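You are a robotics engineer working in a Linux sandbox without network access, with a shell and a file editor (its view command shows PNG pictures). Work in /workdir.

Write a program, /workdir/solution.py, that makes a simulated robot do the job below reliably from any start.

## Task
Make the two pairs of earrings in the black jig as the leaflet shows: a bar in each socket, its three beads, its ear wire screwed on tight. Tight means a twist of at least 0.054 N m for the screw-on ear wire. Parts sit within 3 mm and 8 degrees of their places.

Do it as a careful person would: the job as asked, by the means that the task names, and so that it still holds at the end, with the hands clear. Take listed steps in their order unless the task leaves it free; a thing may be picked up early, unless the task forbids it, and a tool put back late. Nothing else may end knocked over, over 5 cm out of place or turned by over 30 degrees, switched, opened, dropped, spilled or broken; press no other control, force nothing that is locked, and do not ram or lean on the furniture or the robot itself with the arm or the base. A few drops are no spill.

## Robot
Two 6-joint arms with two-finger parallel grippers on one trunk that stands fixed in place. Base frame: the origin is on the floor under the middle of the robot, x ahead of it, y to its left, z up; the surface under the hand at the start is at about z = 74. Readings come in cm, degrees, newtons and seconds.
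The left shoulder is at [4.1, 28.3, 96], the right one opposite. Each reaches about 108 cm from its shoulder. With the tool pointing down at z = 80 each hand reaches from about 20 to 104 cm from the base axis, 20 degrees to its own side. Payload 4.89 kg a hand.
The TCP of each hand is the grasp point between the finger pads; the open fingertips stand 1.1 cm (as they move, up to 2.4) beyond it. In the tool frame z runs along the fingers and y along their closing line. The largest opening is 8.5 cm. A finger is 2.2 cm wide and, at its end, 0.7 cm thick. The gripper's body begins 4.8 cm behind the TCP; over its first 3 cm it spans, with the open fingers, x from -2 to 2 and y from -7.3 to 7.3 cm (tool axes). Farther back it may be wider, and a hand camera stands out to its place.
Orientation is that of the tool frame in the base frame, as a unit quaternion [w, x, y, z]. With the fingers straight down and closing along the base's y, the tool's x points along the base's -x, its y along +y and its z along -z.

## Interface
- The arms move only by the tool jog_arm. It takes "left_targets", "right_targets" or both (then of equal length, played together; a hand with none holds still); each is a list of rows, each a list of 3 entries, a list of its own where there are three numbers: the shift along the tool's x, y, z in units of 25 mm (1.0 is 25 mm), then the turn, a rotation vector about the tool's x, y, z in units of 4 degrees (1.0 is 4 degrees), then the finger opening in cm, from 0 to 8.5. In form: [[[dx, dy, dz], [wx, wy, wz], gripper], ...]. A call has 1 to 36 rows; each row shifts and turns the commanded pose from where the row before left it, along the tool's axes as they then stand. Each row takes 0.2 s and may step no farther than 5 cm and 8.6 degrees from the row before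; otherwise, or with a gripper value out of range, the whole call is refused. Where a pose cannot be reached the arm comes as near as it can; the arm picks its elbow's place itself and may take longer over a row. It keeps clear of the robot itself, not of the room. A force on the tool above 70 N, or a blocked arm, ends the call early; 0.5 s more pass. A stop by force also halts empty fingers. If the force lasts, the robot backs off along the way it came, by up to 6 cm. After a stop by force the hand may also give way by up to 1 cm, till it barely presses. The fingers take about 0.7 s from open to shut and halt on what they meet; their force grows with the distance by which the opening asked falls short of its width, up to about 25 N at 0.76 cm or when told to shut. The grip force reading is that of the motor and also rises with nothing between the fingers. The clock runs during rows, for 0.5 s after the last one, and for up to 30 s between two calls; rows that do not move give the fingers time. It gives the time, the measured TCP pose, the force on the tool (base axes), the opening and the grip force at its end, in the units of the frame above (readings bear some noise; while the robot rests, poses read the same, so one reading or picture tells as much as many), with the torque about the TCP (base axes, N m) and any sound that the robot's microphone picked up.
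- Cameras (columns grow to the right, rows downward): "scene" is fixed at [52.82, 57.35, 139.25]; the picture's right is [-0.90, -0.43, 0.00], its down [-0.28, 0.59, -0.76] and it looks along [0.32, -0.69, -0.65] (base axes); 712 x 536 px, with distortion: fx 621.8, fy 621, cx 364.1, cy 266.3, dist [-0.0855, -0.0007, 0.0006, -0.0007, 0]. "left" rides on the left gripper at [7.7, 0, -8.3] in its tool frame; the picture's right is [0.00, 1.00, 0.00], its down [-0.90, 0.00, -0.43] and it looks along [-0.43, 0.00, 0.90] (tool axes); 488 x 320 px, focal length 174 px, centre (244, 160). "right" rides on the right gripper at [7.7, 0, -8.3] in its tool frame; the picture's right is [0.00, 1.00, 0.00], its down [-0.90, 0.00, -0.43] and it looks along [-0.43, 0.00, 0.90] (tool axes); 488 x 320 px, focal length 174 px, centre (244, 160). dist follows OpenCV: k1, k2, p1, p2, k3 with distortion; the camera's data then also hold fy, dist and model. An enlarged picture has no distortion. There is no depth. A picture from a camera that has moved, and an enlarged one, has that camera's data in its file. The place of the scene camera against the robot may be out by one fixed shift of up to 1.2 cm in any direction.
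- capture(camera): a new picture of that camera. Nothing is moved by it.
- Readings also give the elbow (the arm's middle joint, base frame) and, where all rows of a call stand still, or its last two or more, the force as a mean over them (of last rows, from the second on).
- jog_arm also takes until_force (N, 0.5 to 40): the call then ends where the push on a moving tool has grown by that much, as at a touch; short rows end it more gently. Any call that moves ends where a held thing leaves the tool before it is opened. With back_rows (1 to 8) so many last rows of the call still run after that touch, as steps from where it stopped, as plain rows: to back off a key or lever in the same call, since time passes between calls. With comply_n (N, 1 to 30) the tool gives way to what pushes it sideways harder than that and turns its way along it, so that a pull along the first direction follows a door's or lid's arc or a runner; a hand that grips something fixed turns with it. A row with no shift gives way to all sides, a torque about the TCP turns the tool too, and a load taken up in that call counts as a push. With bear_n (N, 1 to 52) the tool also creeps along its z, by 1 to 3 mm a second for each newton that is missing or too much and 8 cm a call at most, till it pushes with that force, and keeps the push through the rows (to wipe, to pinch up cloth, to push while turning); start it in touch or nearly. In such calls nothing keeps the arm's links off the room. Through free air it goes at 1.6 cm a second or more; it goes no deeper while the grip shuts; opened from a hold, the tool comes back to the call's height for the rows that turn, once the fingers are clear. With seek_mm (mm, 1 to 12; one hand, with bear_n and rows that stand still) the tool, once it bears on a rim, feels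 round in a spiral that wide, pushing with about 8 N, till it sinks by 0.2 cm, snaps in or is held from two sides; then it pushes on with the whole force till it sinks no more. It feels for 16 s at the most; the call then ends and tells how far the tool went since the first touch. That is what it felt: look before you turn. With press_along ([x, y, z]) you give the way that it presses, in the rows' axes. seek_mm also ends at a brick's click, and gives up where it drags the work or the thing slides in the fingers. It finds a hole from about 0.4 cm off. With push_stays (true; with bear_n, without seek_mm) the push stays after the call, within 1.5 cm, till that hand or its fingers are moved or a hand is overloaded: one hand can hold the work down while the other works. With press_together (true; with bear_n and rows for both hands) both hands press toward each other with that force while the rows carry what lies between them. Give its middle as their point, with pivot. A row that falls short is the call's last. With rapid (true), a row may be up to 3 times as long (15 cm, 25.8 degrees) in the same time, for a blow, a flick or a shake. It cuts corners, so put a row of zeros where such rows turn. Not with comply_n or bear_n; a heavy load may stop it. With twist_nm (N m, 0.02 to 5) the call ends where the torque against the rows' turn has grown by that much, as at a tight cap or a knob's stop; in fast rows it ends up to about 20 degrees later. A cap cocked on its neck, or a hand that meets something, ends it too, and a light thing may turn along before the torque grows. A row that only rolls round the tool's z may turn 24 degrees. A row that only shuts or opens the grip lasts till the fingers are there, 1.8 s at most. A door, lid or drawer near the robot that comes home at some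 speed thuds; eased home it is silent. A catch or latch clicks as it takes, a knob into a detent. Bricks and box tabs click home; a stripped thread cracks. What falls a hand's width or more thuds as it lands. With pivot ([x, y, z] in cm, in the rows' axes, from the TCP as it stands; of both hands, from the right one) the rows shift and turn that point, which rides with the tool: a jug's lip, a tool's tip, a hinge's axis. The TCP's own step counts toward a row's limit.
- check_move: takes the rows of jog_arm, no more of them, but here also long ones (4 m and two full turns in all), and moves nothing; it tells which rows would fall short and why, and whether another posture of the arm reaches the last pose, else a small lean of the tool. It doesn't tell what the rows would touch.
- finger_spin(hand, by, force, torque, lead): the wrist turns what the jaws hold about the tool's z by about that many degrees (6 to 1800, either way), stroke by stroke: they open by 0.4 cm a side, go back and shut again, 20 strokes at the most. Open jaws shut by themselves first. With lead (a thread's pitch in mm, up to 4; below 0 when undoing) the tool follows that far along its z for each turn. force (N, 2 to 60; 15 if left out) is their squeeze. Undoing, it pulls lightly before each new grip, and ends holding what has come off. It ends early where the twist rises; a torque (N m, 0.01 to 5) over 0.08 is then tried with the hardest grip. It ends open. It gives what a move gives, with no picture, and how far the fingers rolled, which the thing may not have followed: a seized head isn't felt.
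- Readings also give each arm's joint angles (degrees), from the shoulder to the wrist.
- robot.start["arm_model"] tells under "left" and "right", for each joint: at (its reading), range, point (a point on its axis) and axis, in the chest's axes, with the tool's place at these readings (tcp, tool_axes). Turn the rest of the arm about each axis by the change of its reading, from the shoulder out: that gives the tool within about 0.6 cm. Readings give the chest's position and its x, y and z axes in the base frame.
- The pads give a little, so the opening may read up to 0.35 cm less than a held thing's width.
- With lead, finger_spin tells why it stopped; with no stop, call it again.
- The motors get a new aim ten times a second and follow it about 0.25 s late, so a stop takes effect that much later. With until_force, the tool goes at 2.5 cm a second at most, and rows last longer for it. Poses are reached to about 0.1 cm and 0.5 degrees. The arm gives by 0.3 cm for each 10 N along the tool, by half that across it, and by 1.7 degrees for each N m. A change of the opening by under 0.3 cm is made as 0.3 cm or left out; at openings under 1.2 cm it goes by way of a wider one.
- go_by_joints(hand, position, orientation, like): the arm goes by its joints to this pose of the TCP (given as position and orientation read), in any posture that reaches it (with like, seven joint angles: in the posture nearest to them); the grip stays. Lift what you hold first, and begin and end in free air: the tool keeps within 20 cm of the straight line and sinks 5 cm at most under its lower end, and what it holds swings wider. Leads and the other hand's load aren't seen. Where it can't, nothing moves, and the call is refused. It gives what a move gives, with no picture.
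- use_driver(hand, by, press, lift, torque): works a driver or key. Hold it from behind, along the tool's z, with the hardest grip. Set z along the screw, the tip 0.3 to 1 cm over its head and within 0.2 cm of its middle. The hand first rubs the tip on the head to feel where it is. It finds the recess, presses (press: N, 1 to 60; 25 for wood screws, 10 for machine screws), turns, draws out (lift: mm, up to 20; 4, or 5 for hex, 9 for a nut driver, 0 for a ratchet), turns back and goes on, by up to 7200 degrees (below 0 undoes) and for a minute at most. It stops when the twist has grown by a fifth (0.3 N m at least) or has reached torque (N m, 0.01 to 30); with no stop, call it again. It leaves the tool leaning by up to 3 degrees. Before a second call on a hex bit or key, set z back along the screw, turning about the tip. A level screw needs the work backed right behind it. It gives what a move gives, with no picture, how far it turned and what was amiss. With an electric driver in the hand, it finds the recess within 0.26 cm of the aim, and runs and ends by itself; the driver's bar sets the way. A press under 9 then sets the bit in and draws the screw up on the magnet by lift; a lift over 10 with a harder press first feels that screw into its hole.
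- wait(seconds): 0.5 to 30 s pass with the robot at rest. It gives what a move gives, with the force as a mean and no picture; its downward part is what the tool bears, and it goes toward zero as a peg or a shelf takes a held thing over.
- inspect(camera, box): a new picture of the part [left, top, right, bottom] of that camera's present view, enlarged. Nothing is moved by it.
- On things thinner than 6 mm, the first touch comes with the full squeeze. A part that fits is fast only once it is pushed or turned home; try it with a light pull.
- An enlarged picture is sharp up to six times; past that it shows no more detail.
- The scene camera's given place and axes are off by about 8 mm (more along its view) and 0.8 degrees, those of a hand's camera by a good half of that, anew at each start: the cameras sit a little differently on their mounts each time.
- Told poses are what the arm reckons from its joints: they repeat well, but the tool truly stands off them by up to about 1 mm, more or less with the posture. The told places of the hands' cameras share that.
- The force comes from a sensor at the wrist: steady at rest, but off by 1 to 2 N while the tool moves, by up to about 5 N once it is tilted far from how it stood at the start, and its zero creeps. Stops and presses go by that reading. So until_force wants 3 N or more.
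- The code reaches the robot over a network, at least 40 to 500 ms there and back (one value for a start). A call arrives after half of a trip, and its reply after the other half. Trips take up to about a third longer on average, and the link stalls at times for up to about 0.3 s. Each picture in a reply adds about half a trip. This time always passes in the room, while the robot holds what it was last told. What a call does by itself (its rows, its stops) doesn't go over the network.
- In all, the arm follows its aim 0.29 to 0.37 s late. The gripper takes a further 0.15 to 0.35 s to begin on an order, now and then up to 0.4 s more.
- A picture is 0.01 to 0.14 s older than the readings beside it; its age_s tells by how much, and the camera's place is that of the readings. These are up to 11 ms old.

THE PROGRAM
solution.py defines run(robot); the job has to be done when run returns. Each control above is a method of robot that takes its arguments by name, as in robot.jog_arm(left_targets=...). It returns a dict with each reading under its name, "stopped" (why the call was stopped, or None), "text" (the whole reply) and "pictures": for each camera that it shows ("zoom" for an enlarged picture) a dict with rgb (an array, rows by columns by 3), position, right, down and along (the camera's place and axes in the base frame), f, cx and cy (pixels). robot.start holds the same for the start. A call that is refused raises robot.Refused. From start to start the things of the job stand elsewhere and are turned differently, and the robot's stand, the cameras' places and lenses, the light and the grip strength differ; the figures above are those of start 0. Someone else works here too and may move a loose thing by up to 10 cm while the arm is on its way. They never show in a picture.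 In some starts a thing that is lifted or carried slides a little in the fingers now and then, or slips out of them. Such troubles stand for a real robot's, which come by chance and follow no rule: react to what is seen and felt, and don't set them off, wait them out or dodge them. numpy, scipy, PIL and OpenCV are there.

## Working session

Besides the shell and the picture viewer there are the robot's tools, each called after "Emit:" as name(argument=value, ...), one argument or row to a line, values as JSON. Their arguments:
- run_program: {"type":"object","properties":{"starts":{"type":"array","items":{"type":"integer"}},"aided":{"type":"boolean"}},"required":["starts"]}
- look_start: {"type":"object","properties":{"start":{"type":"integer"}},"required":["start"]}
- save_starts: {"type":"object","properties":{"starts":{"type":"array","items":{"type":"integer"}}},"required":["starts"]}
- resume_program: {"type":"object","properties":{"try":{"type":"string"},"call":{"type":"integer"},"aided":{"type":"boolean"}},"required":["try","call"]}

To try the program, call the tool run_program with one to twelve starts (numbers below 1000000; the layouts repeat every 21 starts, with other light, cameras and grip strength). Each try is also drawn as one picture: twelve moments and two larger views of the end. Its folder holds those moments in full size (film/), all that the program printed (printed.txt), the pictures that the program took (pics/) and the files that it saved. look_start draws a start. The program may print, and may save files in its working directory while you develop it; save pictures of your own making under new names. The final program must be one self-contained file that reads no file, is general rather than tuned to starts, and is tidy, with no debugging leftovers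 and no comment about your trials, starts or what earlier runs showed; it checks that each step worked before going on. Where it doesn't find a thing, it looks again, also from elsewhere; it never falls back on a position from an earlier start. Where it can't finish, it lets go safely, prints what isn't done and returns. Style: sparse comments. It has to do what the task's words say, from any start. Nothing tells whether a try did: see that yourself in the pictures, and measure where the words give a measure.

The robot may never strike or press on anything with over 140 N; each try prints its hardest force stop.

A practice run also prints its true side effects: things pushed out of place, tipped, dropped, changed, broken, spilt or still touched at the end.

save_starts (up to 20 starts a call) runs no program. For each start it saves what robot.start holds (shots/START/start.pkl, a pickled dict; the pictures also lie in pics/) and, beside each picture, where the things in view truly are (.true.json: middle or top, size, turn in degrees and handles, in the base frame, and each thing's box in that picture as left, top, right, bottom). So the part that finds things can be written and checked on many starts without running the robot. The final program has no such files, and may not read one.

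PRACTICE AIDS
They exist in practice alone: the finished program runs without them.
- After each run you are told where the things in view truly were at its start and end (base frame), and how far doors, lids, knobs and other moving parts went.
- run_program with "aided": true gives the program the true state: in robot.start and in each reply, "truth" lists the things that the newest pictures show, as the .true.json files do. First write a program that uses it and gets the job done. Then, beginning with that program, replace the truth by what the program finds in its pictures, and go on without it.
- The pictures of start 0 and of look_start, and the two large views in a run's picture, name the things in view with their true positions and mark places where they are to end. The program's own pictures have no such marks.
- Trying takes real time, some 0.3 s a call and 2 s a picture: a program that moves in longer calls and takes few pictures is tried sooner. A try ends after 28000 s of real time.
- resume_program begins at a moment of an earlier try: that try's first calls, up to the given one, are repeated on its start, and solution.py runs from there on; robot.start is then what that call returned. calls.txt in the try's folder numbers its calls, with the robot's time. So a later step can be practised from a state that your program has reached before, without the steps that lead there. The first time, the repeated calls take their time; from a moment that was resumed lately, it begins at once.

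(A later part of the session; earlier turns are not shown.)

Emit:
run_program(
  starts=[12,10,1,3,5,7,11,14,16,18,19,54],
  aided=true,
)

```text
start 12: the program ran to its end; ended at 1663 s after 783 calls; force stops 0; side effects: none; picture: runs/040_start12/film.png
truly, at the start (base frame, cm): earring bar middle [61.7, 4.7, 77.6], turned 0.0 degrees; chunky pink bicone middle [69.7, -12.9, 75.6], turned 65.0 degrees; silver rondelle middle [63.4, -14.0, 75.2], turned -1.0 degrees; chunky pink bicone middle [85.1, -8.1, 75.6], turned 102.0 degrees; earring bar middle [57.1, 4.7, 77.6], turned 0.0 degrees; chunky pink bicone middle [62.7, -9.5, 75.6], turned 71.0 degrees; silver rondelle middle [53.8, -13.2, 75.2], turned 148.0 degrees; chunky pink bicone middle [46.4, -0.7, 74.8], turned -94.0 degrees; earring bar middle [88.7, 4.7, 77.6], turned 0.0 degrees; chunky purple bicone middle [90.1, -17.1, 75.6], turned 81.0 degrees; silver rondelle middle [63.0, -6.1, 75.2], turned -115.0 degrees; chunky teal bicone middle [94.9, -19.7, 74.8], turned 64.0 degrees; earring bar middle [93.3, 4.7, 77.6], turned 0.0 degrees; chunky purple bicone middle [107.0, -9.3, 74.8], turned -60.0 degrees; silver rondelle middle [86.0, -15.7, 75.2], turned -142.0 degrees; chunky teal bicone middle [98.5, -11.6, 75.6], turned -57.0 degrees
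truly, at the end (base frame, cm): earring bar middle [72.6, -9.3, 75.2], turned -19.0 degrees; chunky pink bicone middle [69.7, -12.9, 75.6], turned 65.0 degrees; silver rondelle middle [81.9, -0.8, 79.1], turned -6.0 degrees; chunky pink bicone middle [85.1, -8.1, 75.6], turned 102.0 degrees; earring bar middle [68.6, -0.8, 78.8], turned -1.0 degrees; chunky pink bicone middle [68.6, -0.9, 80.3], turned 1.0 degrees; silver rondelle middle [59.3, -13.9, 75.2], turned 160.0 degrees; chunky pink bicone middle [68.6, -0.9, 77.9], turned -68.0 degrees; earring bar middle [77.4, -0.8, 78.8], turned -1.0 degrees; chunky purple bicone middle [77.4, -0.8, 77.9], turned 68.0 degrees; silver rondelle middle [68.6, -0.9, 79.1], turned -52.0 degrees; chunky teal bicone middle [81.9, -0.8, 80.3], turned 1.0 degrees; earring bar middle [81.8, -0.8, 78.8], turned 2.0 degrees; chunky purple bicone middle [81.9, -0.8, 77.9], turned 22.0 degrees; chunky teal bicone middle [77.4, -0.9, 80.3], turned -46.0 degrees; screw-on ear wire middle [82.1, -0.7, 82.9], turned -159.0 degrees
 95 tilt 12 [ 0.52 -0.02  2.02] 2.849581250162763 2.9 None t 504.1
230 LAY DOWN bar 1
239 plan bar 1 right [-8.56  0.33 -0.96] lies 99 tilt 20 [0.5  0.02 1.86] 2.845001263390925 3.0 None t 537.7
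247 LAY DOWN bar 1
256 plan bar 1 right [-12.45   0.5   -1.08] lies 96 tilt 12 [ 0.51 -0.02  2.01] 2.848363207664087 2.9 None t 574.5
262 LAY DOWN bar 1
271 plan bar 1 right [-9.2   0.41 -1.06] lies 96 tilt 12 [0.52 0.02 2.02] 2.8489570794368815 2.9 None t 607.3
278 LAY DOWN bar 1
287 plan bar 1 right [-12.65   0.12  -1.08] lies 95 tilt 12 [ 0.52 -0.02  2.02] 2.8495143921092625 2.8 None t 641.1
293 LAY DOWN bar 1
302 plan bar 1 right [-9.35  0.56 -1.03] lies 95 tilt 12 [0.52 0.02 2.02] 2.8493570841946116 2.9 None t 674.4
308 LAY DOWN bar 1
317 plan bar 1 right [-12.25   0.51  -1.08] lies 95 tilt 12 [ 0.52 -0.02  2.01] 2.8489149306718256 2.9 None t 706.3
323 LAY DOWN bar 1
332 plan bar 1 right [-9.42  0.61 -1.04] lies 96 tilt 12 [0.52 0.02 2.01] 2.8487336049276566 2.9 None t 738.3
338 LAY DOWN bar 1
347 plan bar 1 right [-12.32   0.37  -1.08] lies 95 tilt 12 [ 0.52 -0.02  2.02] 2.849608184366203 2.8 None t 769.4
353 LAY DOWN bar 1
358 GAVE UP 1 the bar would not go into its place [array([  5.5 , -13.5 ,  -1.13]), array([  5.5 , -18.1 ,  -1.13]), array([-9.41, -0.03, -0.18])]
391 FORCED DROP bar 3 [ 0.9  -8.62  1.94]
394 TROUBLE bar 3 <run_path>.Trouble: forced None 0.2
415 push bar True 0.28 [ 0.05 -0.06] [0.3 0.2 1.2]
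499 drag rondelle right [-0.01 -0.   -0.05] [-0.  -1.8  0. ] [0.2 0.6 1.4]
500 dragged [-0.08 -1.8  -0.06] [0.51 2.3  4.  ] None
513 not there rondelle [ 0.02  1.22 -0.37]
533 FORCED DROP rondelle 2 [ 0.76 -4.85  6.59]
536 TROUBLE rondelle 2 <run_path>.Trouble: forced None 0.0
598 FORCED DROP pink 0 [-5.58 10.45  4.48]
601 TROUBLE pink 0 <run_path>.Trouble: forced None 0.0
673 FORCED DROP wire 0 [-2.43 17.11  3.34]
676 TROUBLE wire 0 <run_path>.Trouble: forced None 0.0
687 plan wire 0 left [ 7.4  28.13 -1.93] lies 87 tilt 0 [-1.26  0.74  1.9 ] 3.697426223415666 3.0 None t 1200.7
694 LAY DOWN wire 0
715 push wire True 0.12 [0.03 0.01] [ 5.7  -0.02  2.1 ]
718 caught? 0.67 0.65 0.4 of 0.42 lean 38
724 plan wire 2 right [ -9.35 -11.84  -1.09] lies 89 tilt 0 [-0.64  0.9   1.86] 4.229495870807727 2.3 None t 1547.0
730 LAY DOWN wire 2
748 push wire True 0.12 [ 0.05 -0.01] [ 6.1  -0.02  3.2 ]
751 caught? 0.66 0.62 0.35 of 0.31 lean 52
773 push wire True 0.11 [-0.01  0.04] [2.9  1.19 3.1 ]
776 caught? 0.65 0.64 0.36 of 0.35 lean 53
calls 784 real 2228 cpu 315

start 10: the program ran to its end; ended at 1896 s after 1125 calls; force stops 0; side effects: none; picture: runs/040_start10/film.png
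truly, at the start (base frame, cm): earring bar middle [94.7, 3.3, 77.6], turned -90.0 degrees; chunky pink bicone middle [73.1, -2.5, 75.6], turned -139.0 degrees; silver rondelle middle [77.5, 18.2, 74.4], turned -9.0 degrees; chunky pink bicone middle [78.6, 4.7, 75.6], turned 18.0 degrees; earring bar middle [94.7, 7.9, 77.6], turned -90.0 degrees; chunky pink bicone middle [77.5, 10.2, 75.6], turned 157.0 degrees; silver rondelle middle [73.0, 12.6, 75.2], turned -108.0 degrees; chunky pink bicone middle [75.8, -11.6, 75.6], turned 43.0 degrees; earring bar middle [94.7, -23.7, 77.6], turned -90.0 degrees; chunky purple bicone middle [73.1, -25.5, 75.6], turned 14.0 degrees; silver rondelle middle [73.2, -16.5, 75.2], turned 141.0 degrees; chunky teal bicone middle [81.3, -0.9, 75.6], turned 77.0 degrees; earring bar middle [94.7, -28.3, 77.6], turned -90.0 degrees; chunky purple bicone middle [97.2, -43.5, 74.8], turned -30.0 degrees; silver rondelle middle [83.8, -25.6, 75.2], turned 51.0 degrees; chunky teal bicone middle [91.3, -39.2, 74.8], turned -109.0 degrees
truly, at the end (base frame, cm): earring bar middle [76.8, -10.0, 75.2], turned -96.0 degrees; chunky pink bicone middle [73.1, -2.5, 75.6], turned -139.0 degrees; chunky pink bicone middle [89.2, -3.5, 80.3], turned 90.0 degrees; earring bar middle [89.2, -3.6, 78.8], turned -89.0 degrees; chunky pink bicone middle [89.3, -3.6, 77.9], turned -20.0 degrees; silver rondelle middle [73.0, 12.6, 75.2], turned -108.0 degrees; chunky pink bicone middle [76.3, -17.0, 75.6], turned 49.0 degrees; earring bar middle [89.2, -12.4, 78.8], turned -90.0 degrees; chunky purple bicone middle [89.2, -12.4, 77.9], turned -23.0 degrees; silver rondelle middle [89.2, -16.9, 79.1], turned 157.0 degrees; chunky teal bicone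 middle [89.2, -8.0, 76.8], turned 1.0 degrees; earring bar middle [89.2, -16.8, 78.8], turned -90.0 degrees; chunky purple bicone middle [89.2, -16.8, 77.9], turned 22.0 degrees; silver rondelle middle [89.2, -12.4, 79.1], turned -9.0 degrees; chunky teal bicone middle [89.2, -12.4, 80.3], turned -16.0 degrees; screw-on ear wire middle [86.8, 9.2, 75.3], turned -89.0 degrees
AY DOWN bar 1
257 plan bar 1 right [-9.56 -9.78 -1.05] lies 94 tilt 12 [ 0.52 -0.02  2.03] 2.85025663829209 2.9 None t 420.4
265 LAY DOWN bar 1
274 plan bar 1 right [-9.86 -2.56 -1.07] lies 94 tilt 12 [0.51 0.02 1.99] 2.845620378549083 2.9 None t 447.4
281 LAY DOWN bar 1
290 plan bar 1 right [-9.72 -9.77 -1.  ] lies 94 tilt 12 [ 0.52 -0.02  2.02] 2.850094660820093 2.9 None t 474.5
296 LAY DOWN bar 1
305 plan bar 1 right [-9.9  -2.73 -1.07] lies 96 tilt 12 [0.51 0.02 2.  ] 2.84691272653842 2.9 None t 499.6
311 LAY DOWN bar 1
320 plan bar 1 right [-9.67 -9.69 -1.09] lies 95 tilt 12 [ 0.52 -0.02  2.02] 2.8497838535799884 2.9 None t 524.6
326 LAY DOWN bar 1
331 GAVE UP 1 the bar would not go into its place [array([  5.5 , -13.5 ,  -1.13]), array([  5.5 , -18.1 ,  -1.13]), array([-9.46, -2.98, -0.15])]
363 FORCED DROP bar 3 [-1.82 -7.56  2.38]
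366 TROUBLE bar 3 <run_path>.Trouble: forced None 0.18
376 plan bar 3 right [-9.91 -2.67 -1.03] lies 95 tilt 12 [0.52 0.02 2.03] 2.85053924873354 2.9 None t 613.7
382 LAY DOWN bar 3
391 plan bar 3 right [-9.53 -2.22 -1.03] lies 96 tilt 12 [0.51 0.02 1.98] 2.4421321731292447 3.6 None t 639.4
397 LAY DOWN bar 3
406 plan bar 3 right [-9.3  -2.53 -1.01] lies 95 tilt 12 [0.51 0.02 2.  ] 2.8470393696146195 3.4 None t 663.6
412 LAY DOWN bar 3
451 FORCED DROP pink 0 [-9.62 17.92  7.66]
454 TROUBLE pink 0 <run_path>.Trouble: forced None 0.0
478 push pink True 4.51 [ 0.01 -0.  ] [1.  0.3 1.8]
485 push pink True 4.55 [ 0.11 -0.02] [1.5 0.7 0.6]
527 LAY DOWN purple 3
559 FORCED DROP rondelle 0 [-5.64 16.19  4.69]
562 TROUBLE rondelle 0 <run_path>.Trouble: forced None 0.0
582 push rondelle True -0.25 [0.01 0.04] [-0.1 -0.   2.2]
650 FORCED DROP teal 2 [-1.04 -0.57  7.79]
653 TROUBLE teal 2 <run_path>.Trouble: forced None 0.0
1124 GAVE UP 3 no teal is to be found []
1125 Traceback (most recent call last):
  File "solution.py", line 1583, in run
    assemble(bench)
    ~~~~~~~~^^^^^^^
  File "solution.py", line 1556, in assemble
    add_part(bench, socket)
    ~~~~~~~~^^^^^^^^^^^^^^^
  File "solution.py", line 1636, in add_part
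    _add_part(bench, socket)
    ~~~~~~~~~^^^^^^^^^^^^^^^
  File "solution.py", line 1362, in add_part
    part = supply(bench, name, socket, tried)
  File "solution.py", line 1355, in supply
    raise LookupError(f'no {name} is to be found')
LookupError: no teal is to be found

Stopped because no teal is to be found. Not done: earring 1: wire, tightening; earring 3: wire, tightening
calls 1126 real 2567 cpu 579

start 1: the program ran to its end; ended at 1418 s after 792 calls; force stops 0; side effects: none; picture: runs/040_start1/film.png
truly, at the start (base frame, cm): earring bar middle [89.7, 13.3, 77.6], turned -90.0 degrees; chunky pink bicone middle [82.5, 25.6, 75.6], turned -67.0 degrees; silver rondelle middle [80.8, 15.3, 75.2], turned 168.0 degrees; chunky pink bicone middle [75.8, 8.9, 75.6], turned 162.0 degrees; earring bar middle [89.7, 17.9, 77.6], turned -90.0 degrees; chunky pink bicone middle [68.4, 11.3, 75.6], turned -66.0 degrees; silver rondelle middle [92.1, 28.7, 74.4], turned 95.0 degrees; chunky pink bicone middle [69.4, 23.2, 75.6], turned -105.0 degrees; earring bar middle [89.7, -13.7, 77.6], turned -90.0 degrees; chunky purple bicone middle [70.8, -11.5, 75.6], turned -95.0 degrees; silver rondelle middle [65.5, -5.7, 74.4], turned -31.0 degrees; chunky teal bicone middle [65.4, 0.5, 74.8], turned 106.0 degrees; earring bar middle [89.7, -18.3, 77.6], turned -90.0 degrees; chunky purple bicone middle [78.5, -21.5, 75.6], turned -166.0 degrees; silver rondelle middle [92.9, -28.9, 74.4], turned 143.0 degrees; chunky teal bicone middle [84.1, -33.7, 74.8], turned 103.0 degrees
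truly, at the end (base frame, cm): earring bar middle [84.2, 2.0, 78.8], turned -148.0 degrees; chunky pink bicone middle [84.2, 6.5, 77.9], turned 68.0 degrees; silver rondelle middle [84.1, 2.1, 79.1], turned -107.0 degrees; chunky pink bicone middle [84.2, 2.1, 77.9], turned 114.0 degrees; earring bar middle [84.2, 6.4, 78.8], turned -88.0 degrees; chunky pink bicone middle [84.2, 2.1, 80.3], turned -91.0 degrees; silver rondelle middle [84.2, 6.5, 79.1], turned -6.0 degrees; chunky pink bicone middle [84.2, 6.5, 80.3], turned -119.0 degrees; earring bar middle [84.2, -2.4, 78.8], turned -90.0 degrees; chunky purple bicone middle [84.3, -6.9, 77.9], turned 23.0 degrees; silver rondelle middle [84.2, -2.4, 79.1], turned -13.0 degrees; chunky teal bicone middle [84.2, -2.3, 80.3], turned 105.0 degrees; earring bar middle [84.2, -6.8, 78.8], turned -90.0 degrees; chunky purple bicone middle [84.2, -2.3, 77.9], turned -68.0 degrees; silver rondelle middle [84.2, -6.9, 79.1], turned -114.0 degrees; chunky teal bicone middle [84.3, -6.9, 80.3], turned 45.0 degrees
14 -0.3  76.57] -0.21 [ 0.01 -0.14  0.25 -0.02  0.06 -0.47] 0.99
35 cal right [84.26 -0.21 76.44] -0.04 [-0.21  0.05  0.54 -0.15  0.1   0.14] 1.0
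37 leaflet [16.2  -8.   -2.48] -5.599999999999998 0.88
94 survey missing [] t 141.3
123 FORCED DROP bar 1 [-0.25  0.62  2.17]
126 TROUBLE bar 1 <run_path>.Trouble: forced None 0.2
137 plan bar 1 right [-8.37 -3.3  -1.08] lies 96 tilt 12 [0.51 0.02 2.01] 2.8479683101645126 2.9 None t 219.1
143 LAY DOWN bar 1
152 plan bar 1 right [-9.78 -9.23 -1.08] lies 95 tilt 12 [ 0.52 -0.02  2.02] 2.8491580650318253 2.9 None t 250.1
158 LAY DOWN bar 1
180 push bar False -0.03 [ 0.01 -0.02] [ 0.9 -0.5  7. ]
213 FORCED DROP bar 3 [  1.87 -10.61   1.84]
216 TROUBLE bar 3 <run_path>.Trouble: forced None 0.0
234 push bar True 0.26 [-0.01  0.05] [ 0.6 -0.9  0.3]
247 not there pink [-1.7  25.7  -0.88]
302 FORCED DROP purple 2 [-0.59 -2.08  7.07]
305 TROUBLE purple 2 <run_path>.Trouble: forced None 0.0
350 plan purple 3 right [-16.26  -4.52  -0.88] lies 81 tilt -20 [ 0.01 -0.    2.15] 2.08814968716488 4.1 None t 610.2
356 LAY DOWN purple 3
403 FORCED DROP rondelle 1 [-1.7   8.41  4.41]
406 TROUBLE rondelle 1 <run_path>.Trouble: forced None 0.0
543 FORCED DROP teal 3 [ -0.08 -20.71   4.48]
546 TROUBLE teal 3 <run_path>.Trouble: forced None 0.0
568 plan wire 0 left [-15.68  17.43  -1.14] lies 89 tilt 0 [ 0.47 -1.    1.85] 4.025446635135117 2.8 None t 943.1
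576 LAY DOWN wire 0
595 push wire True 0.13 [-0.05  0.02] [-0.9 -0.6  2.3]
598 caught? 0.68 0.66 0.3 of 0.31 lean 36
611 FORCED DROP wire 1 [-3.5   2.28  6.82]
614 TROUBLE wire 1 <run_path>.Trouble: forced None 0.0
621 plan wire 1 right [-7.75  2.71 -1.1 ] lies 88 tilt 0 [ 0.5  -0.    1.93] 2.5 1.4 None t 1009.3
628 LAY DOWN wire 1
640 plan wire 1 left [-9.48  2.92 -1.08] lies 88 tilt 0 [ 0.5  -0.    1.93] 2.5 1.4 None t 1137.7
646 LAY DOWN wire 1
657 plan wire 1 left [-9.45  2.93 -1.1 ] lies 88 tilt 0 [0.5  0.   1.93] 2.5 1.4 None t 1171.8
665 LAY DOWN wire 1
676 plan wire 1 left [-9.46  2.89 -1.09] lies 88 tilt 0 [0.5  0.   1.93] 2.5 1.4 None t 1207.3
684 LAY DOWN wire 1
709 push wire True 0.13 [-0.07 -0.06] [-0.9 -0.7  3.3]
712 caught? 0.62 0.62 0.33 of 0.31 lean 51
730 FORCED DROP wire 2 [ 2.53 -1.62  6.78]
733 TROUBLE wire 2 <run_path>.Trouble: forced None 0.0
762 push wire True 0.09 [ 0.06 -0.06] [ 1.3 -1.5  4.5]
765 caught? 0.66 0.63 0.35 of 0.36 lean 52
782 push wire True 0.09 [ 0.04 -0.01] [ 0.5 -0.8  4.5]
785 caught? 0.63 0.67 0.38 of 0.38 lean 53
calls 793 real 1762 cpu 188

start 3: the program ran to its end; ended at 1623 s after 927 calls; force stops 0; side effects: none; picture: runs/040_start3/film.png
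truly, at the start (base frame, cm): earring bar middle [89.7, 8.3, 77.6], turned -90.0 degrees; chunky pink bicone middle [65.5, 6.2, 74.8], turned -173.0 degrees; silver rondelle middle [70.4, -11.7, 75.2], turned 64.0 degrees; chunky pink bicone middle [71.4, 23.6, 74.8], turned 163.0 degrees; earring bar middle [89.7, 12.9, 77.6], turned -90.0 degrees; chunky pink bicone middle [71.2, -1.3, 75.6], turned 91.0 degrees; silver rondelle middle [78.9, 14.6, 75.2], turned -147.0 degrees; chunky pink bicone middle [69.0, 2.8, 75.6], turned 79.0 degrees; earring bar middle [89.7, -18.7, 77.6], turned -90.0 degrees; chunky purple bicone middle [65.2, -2.3, 74.8], turned -175.0 degrees; silver rondelle middle [81.9, 11.5, 75.2], turned 67.0 degrees; chunky teal bicone middle [75.8, 10.1, 75.6], turned 34.0 degrees; earring bar middle [89.7, -23.3, 77.6], turned -90.0 degrees; chunky purple bicone middle [79.5, -29.1, 75.6], turned -90.0 degrees; silver rondelle middle [69.0, -16.9, 75.2], turned -76.0 degrees; chunky teal bicone middle [77.7, -34.1, 74.8], turned -116.0 degrees
truly, at the end (base frame, cm): earring bar middle [84.2, 1.4, 78.8], turned -90.0 degrees; chunky pink bicone middle [84.2, -3.0, 80.3], turned -179.0 degrees; silver rondelle middle [84.2, -7.5, 79.1], turned 131.0 degrees; chunky pink bicone middle [84.2, 1.4, 77.9], turned -156.0 degrees; earring bar middle [84.2, -3.0, 78.8], turned -88.0 degrees; chunky pink bicone middle [84.1, -3.0, 77.9], turned -156.0 degrees; silver rondelle middle [84.2, 1.5, 79.1], turned -127.0 degrees; chunky pink bicone middle [84.2, 1.5, 80.3], turned 45.0 degrees; earring bar middle [84.2, -11.8, 78.8], turned -89.0 degrees; chunky purple bicone middle [84.2, -11.8, 77.9], turned -110.0 degrees; silver rondelle middle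 [84.1, -3.1, 79.1], turned 55.0 degrees; chunky teal bicone middle [84.2, -11.8, 80.3], turned -151.0 degrees; earring bar middle [84.2, -7.4, 78.8], turned -90.0 degrees; chunky purple bicone middle [84.2, -7.5, 77.9], turned -111.0 degrees; silver rondelle middle [84.2, -11.8, 79.1], turned -59.0 degrees; chunky teal bicone middle [84.2, -7.5, 80.3], turned 1.0 degrees
ht [-12.21  -3.22  -1.07] lies 94 tilt 12 [0.52 0.02 2.01] 2.8488474726600357 2.9 None t 398.8
236 LAY DOWN bar 3
245 plan bar 3 right [-12.18  -3.65  -0.99] lies 94 tilt 12 [0.52 0.02 2.02] 2.8497300492933677 2.9 None t 426.2
251 LAY DOWN bar 3
260 plan bar 3 right [-12.37  -3.29  -1.07] lies 93 tilt 12 [0.52 0.02 2.01] 2.8490920304051714 2.9 None t 453.4
266 LAY DOWN bar 3
275 plan bar 3 right [-12.11  -3.58  -1.06] lies 94 tilt 12 [0.52 0.02 2.02] 2.8495596663745912 3.0 None t 480.7
281 LAY DOWN bar 3
290 plan bar 3 right [-12.2   -3.17  -1.08] lies 94 tilt 12 [0.52 0.02 2.02] 2.8494821723384662 2.9 None t 505.7
296 LAY DOWN bar 3
356 FORCED DROP pink 1 [0.8  3.51 8.23]
359 TROUBLE pink 1 <run_path>.Trouble: forced None 0.0
481 FORCED DROP rondelle 2 [-3.68 -3.34  6.18]
484 TROUBLE rondelle 2 <run_path>.Trouble: forced None 0.0
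552 push pink True 2.09 [0.07 0.02] [ 0.8 -1.3  1.8]
615 FORCED DROP teal 3 [-3.36 -3.89  8.57]
618 TROUBLE teal 3 <run_path>.Trouble: forced None 0.0
680 push wire True 0.04 [0.05 0.05] [0.3 0.2 2.4]
683 caught? 0.65 0.63 0.35 of 0.41 lean 52
689 plan wire 1 right [-16.34   3.82  -1.14] lies 86 tilt 0 [ 0.91 -1.01  1.88] 3.892183999156088 3.7 None t 1166.0
698 LAY DOWN wire 1
717 FORCED DROP wire 1 [1.65 1.86 8.07]
720 TROUBLE wire 1 <run_path>.Trouble: forced None 0.0
734 plan wire 1 right [ 6.07  3.77 -1.1 ] lies 88 tilt 6 [0.66 0.9  1.94] 4.233175372745575 2.8 None t 1271.9
741 LAY DOWN wire 1
752 plan wire 1 right [-9.42  0.05 -1.15] lies 86 tilt 0 [0.   0.   1.89] 2.705080243141012 1.8 None t 1308.2
759 LAY DOWN wire 1
783 push wire True 0.12 [-0.    0.06] [ 2.  -0.8  1.7]
786 caught? 0.73 0.69 0.33 of 0.35 lean 52
792 plan wire 2 right [-16.16 -25.1   -1.06] lies 89 tilt 0 [2.7  0.46 1.97] 1.55 5.9 None t 1380.5
798 LAY DOWN wire 2
817 FORCED DROP wire 2 [-1.93 -4.43  8.37]
820 TROUBLE wire 2 <run_path>.Trouble: forced None 0.0
831 plan wire 2 right [-2.03 -4.11  0.21] lies 91 tilt 52 [0.87 0.   2.16] 1.9794260845942309 7.1 None t 1449.0
838 LAY DOWN wire 2
849 plan wire 2 right [-9.6  -0.05 -1.09] lies 90 tilt 0 [0.   0.   1.93] 2.5 0.9 None t 1482.9
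855 LAY DOWN wire 2
878 push wire True 0.1 [ 0.06 -0.02] [ 2.5 -0.6  1.8]
881 caught? 0.72 0.71 0.37 of 0.35 lean 52
887 plan wire 3 left [-18.93  18.99  -1.94] lies 89 tilt 0 [-0.67  0.9   1.9 ] 4.233437991692894 1.7 None t 1204.9
894 LAY DOWN wire 3
917 push wire True 0.07 [ 0.01 -0.02] [ 2.7 -0.9  1.2]
920 caught? 0.68 0.66 0.31 of 0.33 lean 52
calls 928 real 2243 cpu 338

start 5: the program ran to its end; ended at 1473 s after 782 calls; force stops 0; side effects: none; picture: runs/040_start5/film.png
truly, at the start (base frame, cm): earring bar middle [89.7, 3.3, 77.6], turned -90.0 degrees; chunky pink bicone middle [73.1, 0.5, 75.6], turned 75.0 degrees; silver rondelle middle [81.2, 13.5, 75.2], turned -9.0 degrees; chunky pink bicone middle [77.1, 6.9, 75.6], turned 31.0 degrees; earring bar middle [89.7, 7.9, 77.6], turned -90.0 degrees; chunky pink bicone middle [90.6, 18.6, 74.8], turned -52.0 degrees; silver rondelle middle [71.2, 15.4, 75.2], turned 150.0 degrees; chunky pink bicone middle [78.8, 2.7, 75.6], turned 117.0 degrees; earring bar middle [89.7, -23.7, 77.6], turned -90.0 degrees; chunky purple bicone middle [70.4, -7.5, 75.6], turned 112.0 degrees; silver rondelle middle [70.7, -17.8, 75.2], turned -67.0 degrees; chunky teal bicone middle [78.9, -0.8, 75.6], turned 50.0 degrees; earring bar middle [89.7, -28.3, 77.6], turned -90.0 degrees; chunky purple bicone middle [83.6, -32.6, 75.6], turned -13.0 degrees; silver rondelle middle [83.6, -22.6, 75.2], turned -127.0 degrees; chunky teal bicone middle [72.9, -43.9, 74.8], turned 168.0 degrees
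truly, at the end (base frame, cm): earring bar middle [84.2, -8.0, 78.8], turned -89.0 degrees; chunky pink bicone middle [84.3, -7.9, 80.3], turned 90.0 degrees; chunky pink bicone middle [73.1, -9.7, 75.5], turned 125.0 degrees; earring bar middle [73.1, -15.4, 75.2], turned 44.0 degrees; chunky pink bicone middle [71.9, -3.9, 75.5], turned -155.0 degrees; silver rondelle middle [71.2, 15.4, 75.2], turned 150.0 degrees; chunky pink bicone middle [84.2, -7.9, 77.9], turned 23.0 degrees; chunky purple bicone middle [84.3, -16.8, 77.9], turned 154.0 degrees; silver rondelle middle [84.3, -16.8, 79.1], turned -33.0 degrees; chunky teal bicone middle [84.2, -12.4, 80.3], turned 76.0 degrees; earring bar middle [84.2, -16.8, 78.8], turned -92.0 degrees; chunky purple bicone middle [84.2, -12.4, 77.9], turned 69.0 degrees; chunky teal bicone middle [84.3, -16.8, 80.3], turned -149.0 degrees; screw-on ear wire middle [65.4, 5.1, 74.5], turned 0.0 degrees; screw-on ear wire middle [84.2, -8.3, 82.9], turned 87.0 degrees; screw-on ear wire middle [84.4, -12.7, 82.9], turned 126.0 degrees
2] lies 94 tilt 12 [0.52 0.02 2.03] 2.8506921505750027 3.0 None t 664.7
376 LAY DOWN bar 0
385 plan bar 0 right [-9.99 -3.35 -1.06] lies 95 tilt 12 [0.52 0.02 2.02] 2.8490271968233882 3.0 None t 693.8
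392 LAY DOWN bar 0
401 plan bar 0 right [-9.32 -3.73 -1.08] lies 95 tilt 12 [0.52 0.02 2.02] 2.8492914661313256 3.0 None t 724.8
407 LAY DOWN bar 0
416 plan bar 0 right [-9.39 -3.72 -1.04] lies 95 tilt 12 [0.52 0.02 2.02] 2.8495134801616997 3.0 None t 754.0
422 LAY DOWN bar 0
431 plan bar 0 right [-9.74 -3.39 -1.05] lies 95 tilt 12 [0.52 0.02 2.02] 2.8491506625569594 3.0 None t 782.2
437 LAY DOWN bar 0
446 plan bar 0 right [-9.81 -3.37 -1.07] lies 95 tilt 12 [0.52 0.02 2.02] 2.8490525197563352 3.0 None t 810.6
452 LAY DOWN bar 0
461 plan bar 0 right [-9.38 -3.66 -1.04] lies 95 tilt 12 [0.52 0.02 2.02] 2.8489798074746373 3.0 None t 838.3
467 LAY DOWN bar 0
476 plan bar 0 right [-9.9  -3.29 -1.05] lies 95 tilt 12 [0.52 0.02 2.01] 2.848814307057439 3.0 None t 867.3
482 LAY DOWN bar 0
487 GAVE UP 0 the bar would not go into its place [array([-9.43, -3.07, -0.19])]
556 FORCED DROP rondelle 1 [-2.37 19.59  4.43]
559 TROUBLE rondelle 1 <run_path>.Trouble: forced None 0.0
612 LAY DOWN rondelle 3
637 plan pink 1 right [1.95 0.19 0.33] lies 54 tilt 0 [ 0.9  -0.    2.03] 2.983656640830522 4.1 None t 1162.3
643 LAY DOWN pink 1
722 push wire True 0.05 [-0.01 -0.07] [-1.8  2.   0.8]
725 caught? 0.59 0.62 0.35 of 0.36 lean 53
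743 push wire True 0.1 [-0.    0.01] [-0.2  0.6  0.5]
746 caught? 0.71 0.65 0.35 of 0.35 lean 52
759 FORCED DROP wire 3 [-1.95 -6.81  7.41]
762 TROUBLE wire 3 <run_path>.Trouble: forced None 0.0
781 GAVE UP 3 the wire cannot be grasped [array([-18.49,  16.34,  -1.89]), array([-9.32, -3.87, -1.27])]
782 Traceback (most recent call last):
  File "solution.py", line 1583, in run
    assemble(bench)
    ~~~~~~~~^^^^^^^
  File "solution.py", line 1556, in assemble
    add_part(bench, socket)
    ~~~~~~~~^^^^^^^^^^^^^^^
  File "solution.py", line 1636, in add_part
    _add_part(bench, socket)
    ~~~~~~~~~^^^^^^^^^^^^^^^
  File "solution.py", line 1365, in add_part
    drag(bench, part)
    ~~~~^^^^^^^^^^^^^
  File "solution.py", line 1202, in drag
    arm, pose, way = dragging(bench, part)
                     ~~~~~~~~^^^^^^^^^^^^^
  File "solution.py", line 1109, in dragging
    raise LookupError(f'the {part.name} cannot be grasped')
LookupError: the wire cannot be grasped

Stopped because the wire cannot be grasped. Not done: 
calls 783 real 1992 cpu 309

start 7: the program ran to its end; ended at 1080 s after 668 calls; force stops 0; side effects: none; picture: runs/040_start7/film.png
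truly, at the start (base frame, cm): earring bar middle [89.7, 13.3, 77.6], turned -90.0 degrees; chunky pink bicone middle [61.4, -5.6, 74.7], turned 117.0 degrees; silver rondelle middle [73.2, 17.5, 75.2], turned 154.0 degrees; chunky pink bicone middle [69.7, -0.5, 75.6], turned -49.0 degrees; earring bar middle [89.7, 17.9, 77.6], turned -90.0 degrees; chunky pink bicone middle [76.4, 28.4, 74.8], turned 128.0 degrees; silver rondelle middle [76.5, 8.9, 75.2], turned -114.0 degrees; chunky pink bicone middle [70.6, 24.3, 75.6], turned -93.0 degrees; earring bar middle [89.7, -13.7, 77.6], turned -90.0 degrees; chunky purple bicone middle [65.3, -13.7, 74.8], turned 87.0 degrees; silver rondelle middle [69.6, -15.0, 75.2], turned -109.0 degrees; chunky teal bicone middle [72.9, 7.1, 75.6], turned 151.0 degrees; earring bar middle [89.7, -18.3, 77.6], turned -90.0 degrees; chunky purple bicone middle [81.3, -33.6, 74.8], turned -67.0 degrees; silver rondelle middle [75.5, -13.7, 75.2], turned 110.0 degrees; chunky teal bicone middle [75.4, -21.8, 75.6], turned 136.0 degrees
truly, at the end (base frame, cm): earring bar middle [84.2, 6.4, 78.8], turned -89.0 degrees; chunky pink bicone middle [84.2, 2.1, 80.3], turned 134.0 degrees; silver rondelle middle [84.2, 6.3, 79.1], turned 124.0 degrees; chunky pink bicone middle [84.2, 2.1, 77.9], turned -24.0 degrees; earring bar middle [84.2, 2.0, 78.8], turned -89.0 degrees; chunky pink bicone middle [84.2, 6.3, 77.9], turned -156.0 degrees; silver rondelle middle [84.2, 2.1, 79.1], turned -173.0 degrees; chunky pink bicone middle [84.1, 6.3, 80.3], turned -44.0 degrees; earring bar middle [84.2, -2.4, 78.8], turned -89.0 degrees; chunky purple bicone middle [84.2, -2.5, 77.9], turned 158.0 degrees; silver rondelle middle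 [84.3, -6.8, 79.1], turned -98.0 degrees; chunky teal bicone middle [84.2, -6.8, 80.3], turned 126.0 degrees; earring bar middle [84.2, -6.8, 78.8], turned -149.0 degrees; chunky purple bicone middle [84.3, -6.8, 77.9], turned -23.0 degrees; silver rondelle middle [84.2, -2.5, 79.1], turned 129.0 degrees; chunky teal bicone middle [84.2, -2.5, 80.3], turned 135.0 degrees
18 cal left [84.19 -0.19 76.4 ] 0.24 [-0.22 -0.4  -0.44 -0.26  0.24  0.77] 1.0
35 cal right [84.18 -0.21 76.47] 0.11 [-0.14  0.43 -0.33  0.22 -0.04 -0.35] 0.98
37 leaflet [18.2  -1.6  -2.48] -5.599999999999998 0.79
92 survey missing [] t 119.8
103 FORCED DROP bar 0 [ 2.66 12.21  3.15]
106 TROUBLE bar 0 <run_path>.Trouble: forced None 0.0
179 FORCED DROP bar 3 [ 0.94 -8.71  3.08]
182 TROUBLE bar 3 <run_path>.Trouble: forced None 0.0
222 FORCED DROP pink 0 [-6.   23.86  3.73]
225 TROUBLE pink 0 <run_path>.Trouble: forced None 0.0
339 FORCED DROP rondelle 1 [1.69 2.02 6.83]
342 TROUBLE rondelle 1 <run_path>.Trouble: forced None 0.0
358 drag rondelle left [-0.01  0.01  0.08] [1.8 0.  0. ] [-0.5 -0.4  0.5]
359 dragged [ 1.81  0.06 -0.16] [-0.1 -0.4 -0.4] None
487 FORCED DROP teal 3 [ 0.02 -6.63  7.86]
490 TROUBLE teal 3 <run_path>.Trouble: forced None 0.0
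492 plan wire 0 left [-15.74   7.13  -1.13] lies 88 tilt 0 [ 1.1  -0.9   1.83] 4.235438335872153 2.2 None t 769.5
499 LAY DOWN wire 0
517 push wire True 0.08 [0.01 0.03] [-0.9  0.2  0.6]
520 caught? 0.63 0.63 0.4 of 0.42 lean 53
538 FORCED DROP wire 1 [-3.65  0.7   6.34]
541 TROUBLE wire 1 <run_path>.Trouble: forced None 0.0
552 plan wire 1 right [-4.83 -2.37 -1.14] lies 87 tilt 0 [-0.25  1.02  1.85] 4.282696564834043 2.0 None t 894.6
558 LAY DOWN wire 1
582 push wire True 0.08 [0.05 0.02] [-1.21 -1.49  0.9 ]
585 caught? 0.65 0.64 0.3 of 0.36 lean 51
604 push wire True 0.26 [-0.04 -0.01] [ 0.2  0.5 -0.6]
607 caught? 0.66 0.67 -0.11 of 0.38 lean 34
612 push wire True 0.11 [0.11 0.05] [0.6 1.4 1.3]
615 caught? 0.64 0.64 0.38 of 0.35 lean 35
628 FORCED DROP wire 3 [ 2.1  -6.49  7.47]
631 TROUBLE wire 3 <run_path>.Trouble: forced None 0.0
657 push wire True 0.11 [-0.02  0.04] [ 0.1 -0.   1.3]
661 caught? 0.51 0.65 0.42 of 0.34 lean 1
calls 669 real 1487 cpu 167

start 11: the program ran to its end; ended at 913 s after 546 calls; force stops 0; side effects: none; picture: runs/040_start11/film.png
truly, at the start (base frame, cm): earring bar middle [89.7, 8.3, 77.6], turned -90.0 degrees; chunky pink bicone middle [62.5, 2.7, 74.7], turned -108.0 degrees; silver rondelle middle [68.5, -14.7, 75.2], turned -177.0 degrees; chunky pink bicone middle [84.9, 9.7, 75.6], turned 168.0 degrees; earring bar middle [89.7, 12.9, 77.6], turned -90.0 degrees; chunky pink bicone middle [77.9, -15.1, 75.6], turned -56.0 degrees; silver rondelle middle [69.9, -20.8, 75.2], turned 89.0 degrees; chunky pink bicone middle [69.9, 10.8, 75.6], turned -165.0 degrees; earring bar middle [89.7, -18.7, 77.6], turned -90.0 degrees; chunky purple bicone middle [70.3, -4.4, 75.6], turned 28.0 degrees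; silver rondelle middle [71.6, -23.7, 75.2], turned 59.0 degrees; chunky teal bicone middle [65.3, -7.9, 74.8], turned 152.0 degrees; earring bar middle [89.7, -23.3, 77.6], turned -90.0 degrees; chunky purple bicone middle [72.1, -34.2, 74.8], turned -59.0 degrees; silver rondelle middle [71.0, 2.3, 75.2], turned 13.0 degrees; chunky teal bicone middle [83.7, -30.1, 75.6], turned 141.0 degrees
truly, at the end (base frame, cm): earring bar middle [84.2, -3.0, 78.8], turned 30.0 degrees; chunky pink bicone middle [84.2, 1.4, 80.3], turned -179.0 degrees; silver rondelle middle [84.2, -2.9, 79.1], turned -159.0 degrees; chunky pink bicone middle [84.2, 1.5, 77.9], turned -158.0 degrees; earring bar middle [84.2, 1.4, 78.8], turned -86.0 degrees; chunky pink bicone middle [84.1, -2.9, 80.3], turned -45.0 degrees; silver rondelle middle [85.5, -9.8, 76.4], turned 161.0 degrees; chunky pink bicone middle [84.2, -2.9, 77.9], turned 158.0 degrees; earring bar middle [84.2, -7.4, 78.8], turned -91.0 degrees; chunky purple bicone middle [84.2, -11.8, 77.9], turned -23.0 degrees; silver rondelle middle [84.2, -11.8, 79.1], turned 97.0 degrees; chunky teal bicone middle [65.3, -7.9, 74.8], turned 152.0 degrees; earring bar middle [84.2, -11.8, 78.8], turned -93.0 degrees; chunky purple bicone middle [84.2, -7.5, 77.9], turned 73.0 degrees; silver rondelle middle [84.2, 1.4, 79.1], turned 8.0 degrees; chunky teal bicone middle [84.2, -11.9, 80.3], turned 74.0 degrees
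18 cal left [84.16 -5.27 76.59] 0.01 [-0.04  0.36  0.11  0.2  -0.12  0.76] 0.96
35 cal right [84.24 -5.16 76.49] -0.21 [ 0.25 -0.17  0.61  0.04  0.06 -0.08] 0.98
37 leaflet [16.6  -4.8  -2.48] -8.399999999999999 0.99
92 survey missing [] t 122.1
121 TROUBLE bar 1 <run_path>.Trouble: the hand was stopped on its way stopped in row 1 (left hand): the held thing left the tool; the commanded pose is now the measured one 0.0
133 FORCED DROP bar 1 [-2.91  4.95  2.76]
136 TROUBLE bar 1 <run_path>.Trouble: forced None 0.0
145 plan bar 1 right [-4.54  5.25 -1.06] lies 96 tilt 45 [ 0.8  -0.    2.18] 2.7 5.0 None t 213.0
152 LAY DOWN bar 1
204 FORCED DROP bar 3 [  1.99 -10.59   2.4 ]
207 TROUBLE bar 3 <run_path>.Trouble: forced None 0.0
280 FORCED DROP purple 2 [-0.77 -1.09  7.66]
283 TROUBLE purple 2 <run_path>.Trouble: forced None 0.0
334 plan purple 3 left [-16.01   9.75  -0.97] lies 54 tilt 28 [0.87 0.   1.86] 2.920806755558096 3.6 None t 546.8
340 LAY DOWN purple 3
407 FORCED DROP rondelle 2 [ 1.38 -4.67  6.89]
410 TROUBLE rondelle 2 <run_path>.Trouble: forced None 0.0
424 GAVE UP 2 the rondelle cannot be grasped [array([-12.53, -18.56,  -1.32]), array([ 1.37, -4.58, -0.1 ])]
512 push wire True 0.09 [0.02 0.  ] [0.59 2.2  1.9 ]
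515 caught? 0.69 0.69 0.39 of 0.36 lean 52
528 FORCED DROP wire 1 [-1.39  0.61  7.69]
531 TROUBLE wire 1 <run_path>.Trouble: forced None 0.0
545 GAVE UP 1 the wire cannot be grasped [array([  0.52, -18.17,  -1.2 ]), array([-12.72, -24.2 ,  -1.09]), array([-0.26,  0.21,  0.07])]
546 Traceback (most recent call last):
  File "solution.py", line 1583, in run
    assemble(bench)
    ~~~~~~~~^^^^^^^
  File "solution.py", line 1556, in assemble
    add_part(bench, socket)
    ~~~~~~~~^^^^^^^^^^^^^^^
  File "solution.py", line 1636, in add_part
    _add_part(bench, socket)
    ~~~~~~~~~^^^^^^^^^^^^^^^
  File "solution.py", line 1365, in add_part
    drag(bench, part)
    ~~~~^^^^^^^^^^^^^
  File "solution.py", line 1202, in drag
    arm, pose, way = dragging(bench, part)
                     ~~~~~~~~^^^^^^^^^^^^^
  File "solution.py", line 1109, in dragging
    raise LookupError(f'the {part.name} cannot be grasped')
LookupError: the wire cannot be grasped

Stopped because the wire cannot be grasped. Not done: earring 4: wire, tightening
calls 547 real 1159 cpu 127

start 14: the program ran to its end; ended at 1256 s after 836 calls; force stops 0; side effects: none; picture: runs/040_start14/film.png
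truly, at the start (base frame, cm): earring bar middle [89.7, 13.3, 77.6], turned -90.0 degrees; chunky pink bicone middle [72.6, 28.6, 74.8], turned 98.0 degrees; silver rondelle middle [76.6, -10.7, 75.2], turned -25.0 degrees; chunky pink bicone middle [84.1, 12.5, 75.6], turned 58.0 degrees; earring bar middle [89.7, 17.9, 77.6], turned -90.0 degrees; chunky pink bicone middle [71.6, 6.7, 75.6], turned 8.0 degrees; silver rondelle middle [70.7, 10.7, 75.2], turned 118.0 degrees; chunky pink bicone middle [78.5, 8.8, 75.6], turned -161.0 degrees; earring bar middle [89.7, -13.7, 77.6], turned -90.0 degrees; chunky purple bicone middle [69.2, -9.4, 75.6], turned -124.0 degrees; silver rondelle middle [70.1, -4.8, 75.2], turned 111.0 degrees; chunky teal bicone middle [62.5, 0.2, 74.8], turned -5.0 degrees; earring bar middle [89.7, -18.3, 77.6], turned -90.0 degrees; chunky purple bicone middle [72.4, -23.7, 75.6], turned 3.0 degrees; silver rondelle middle [65.4, -15.9, 74.4], turned 0.0 degrees; chunky teal bicone middle [72.6, -32.5, 74.7], turned 162.0 degrees
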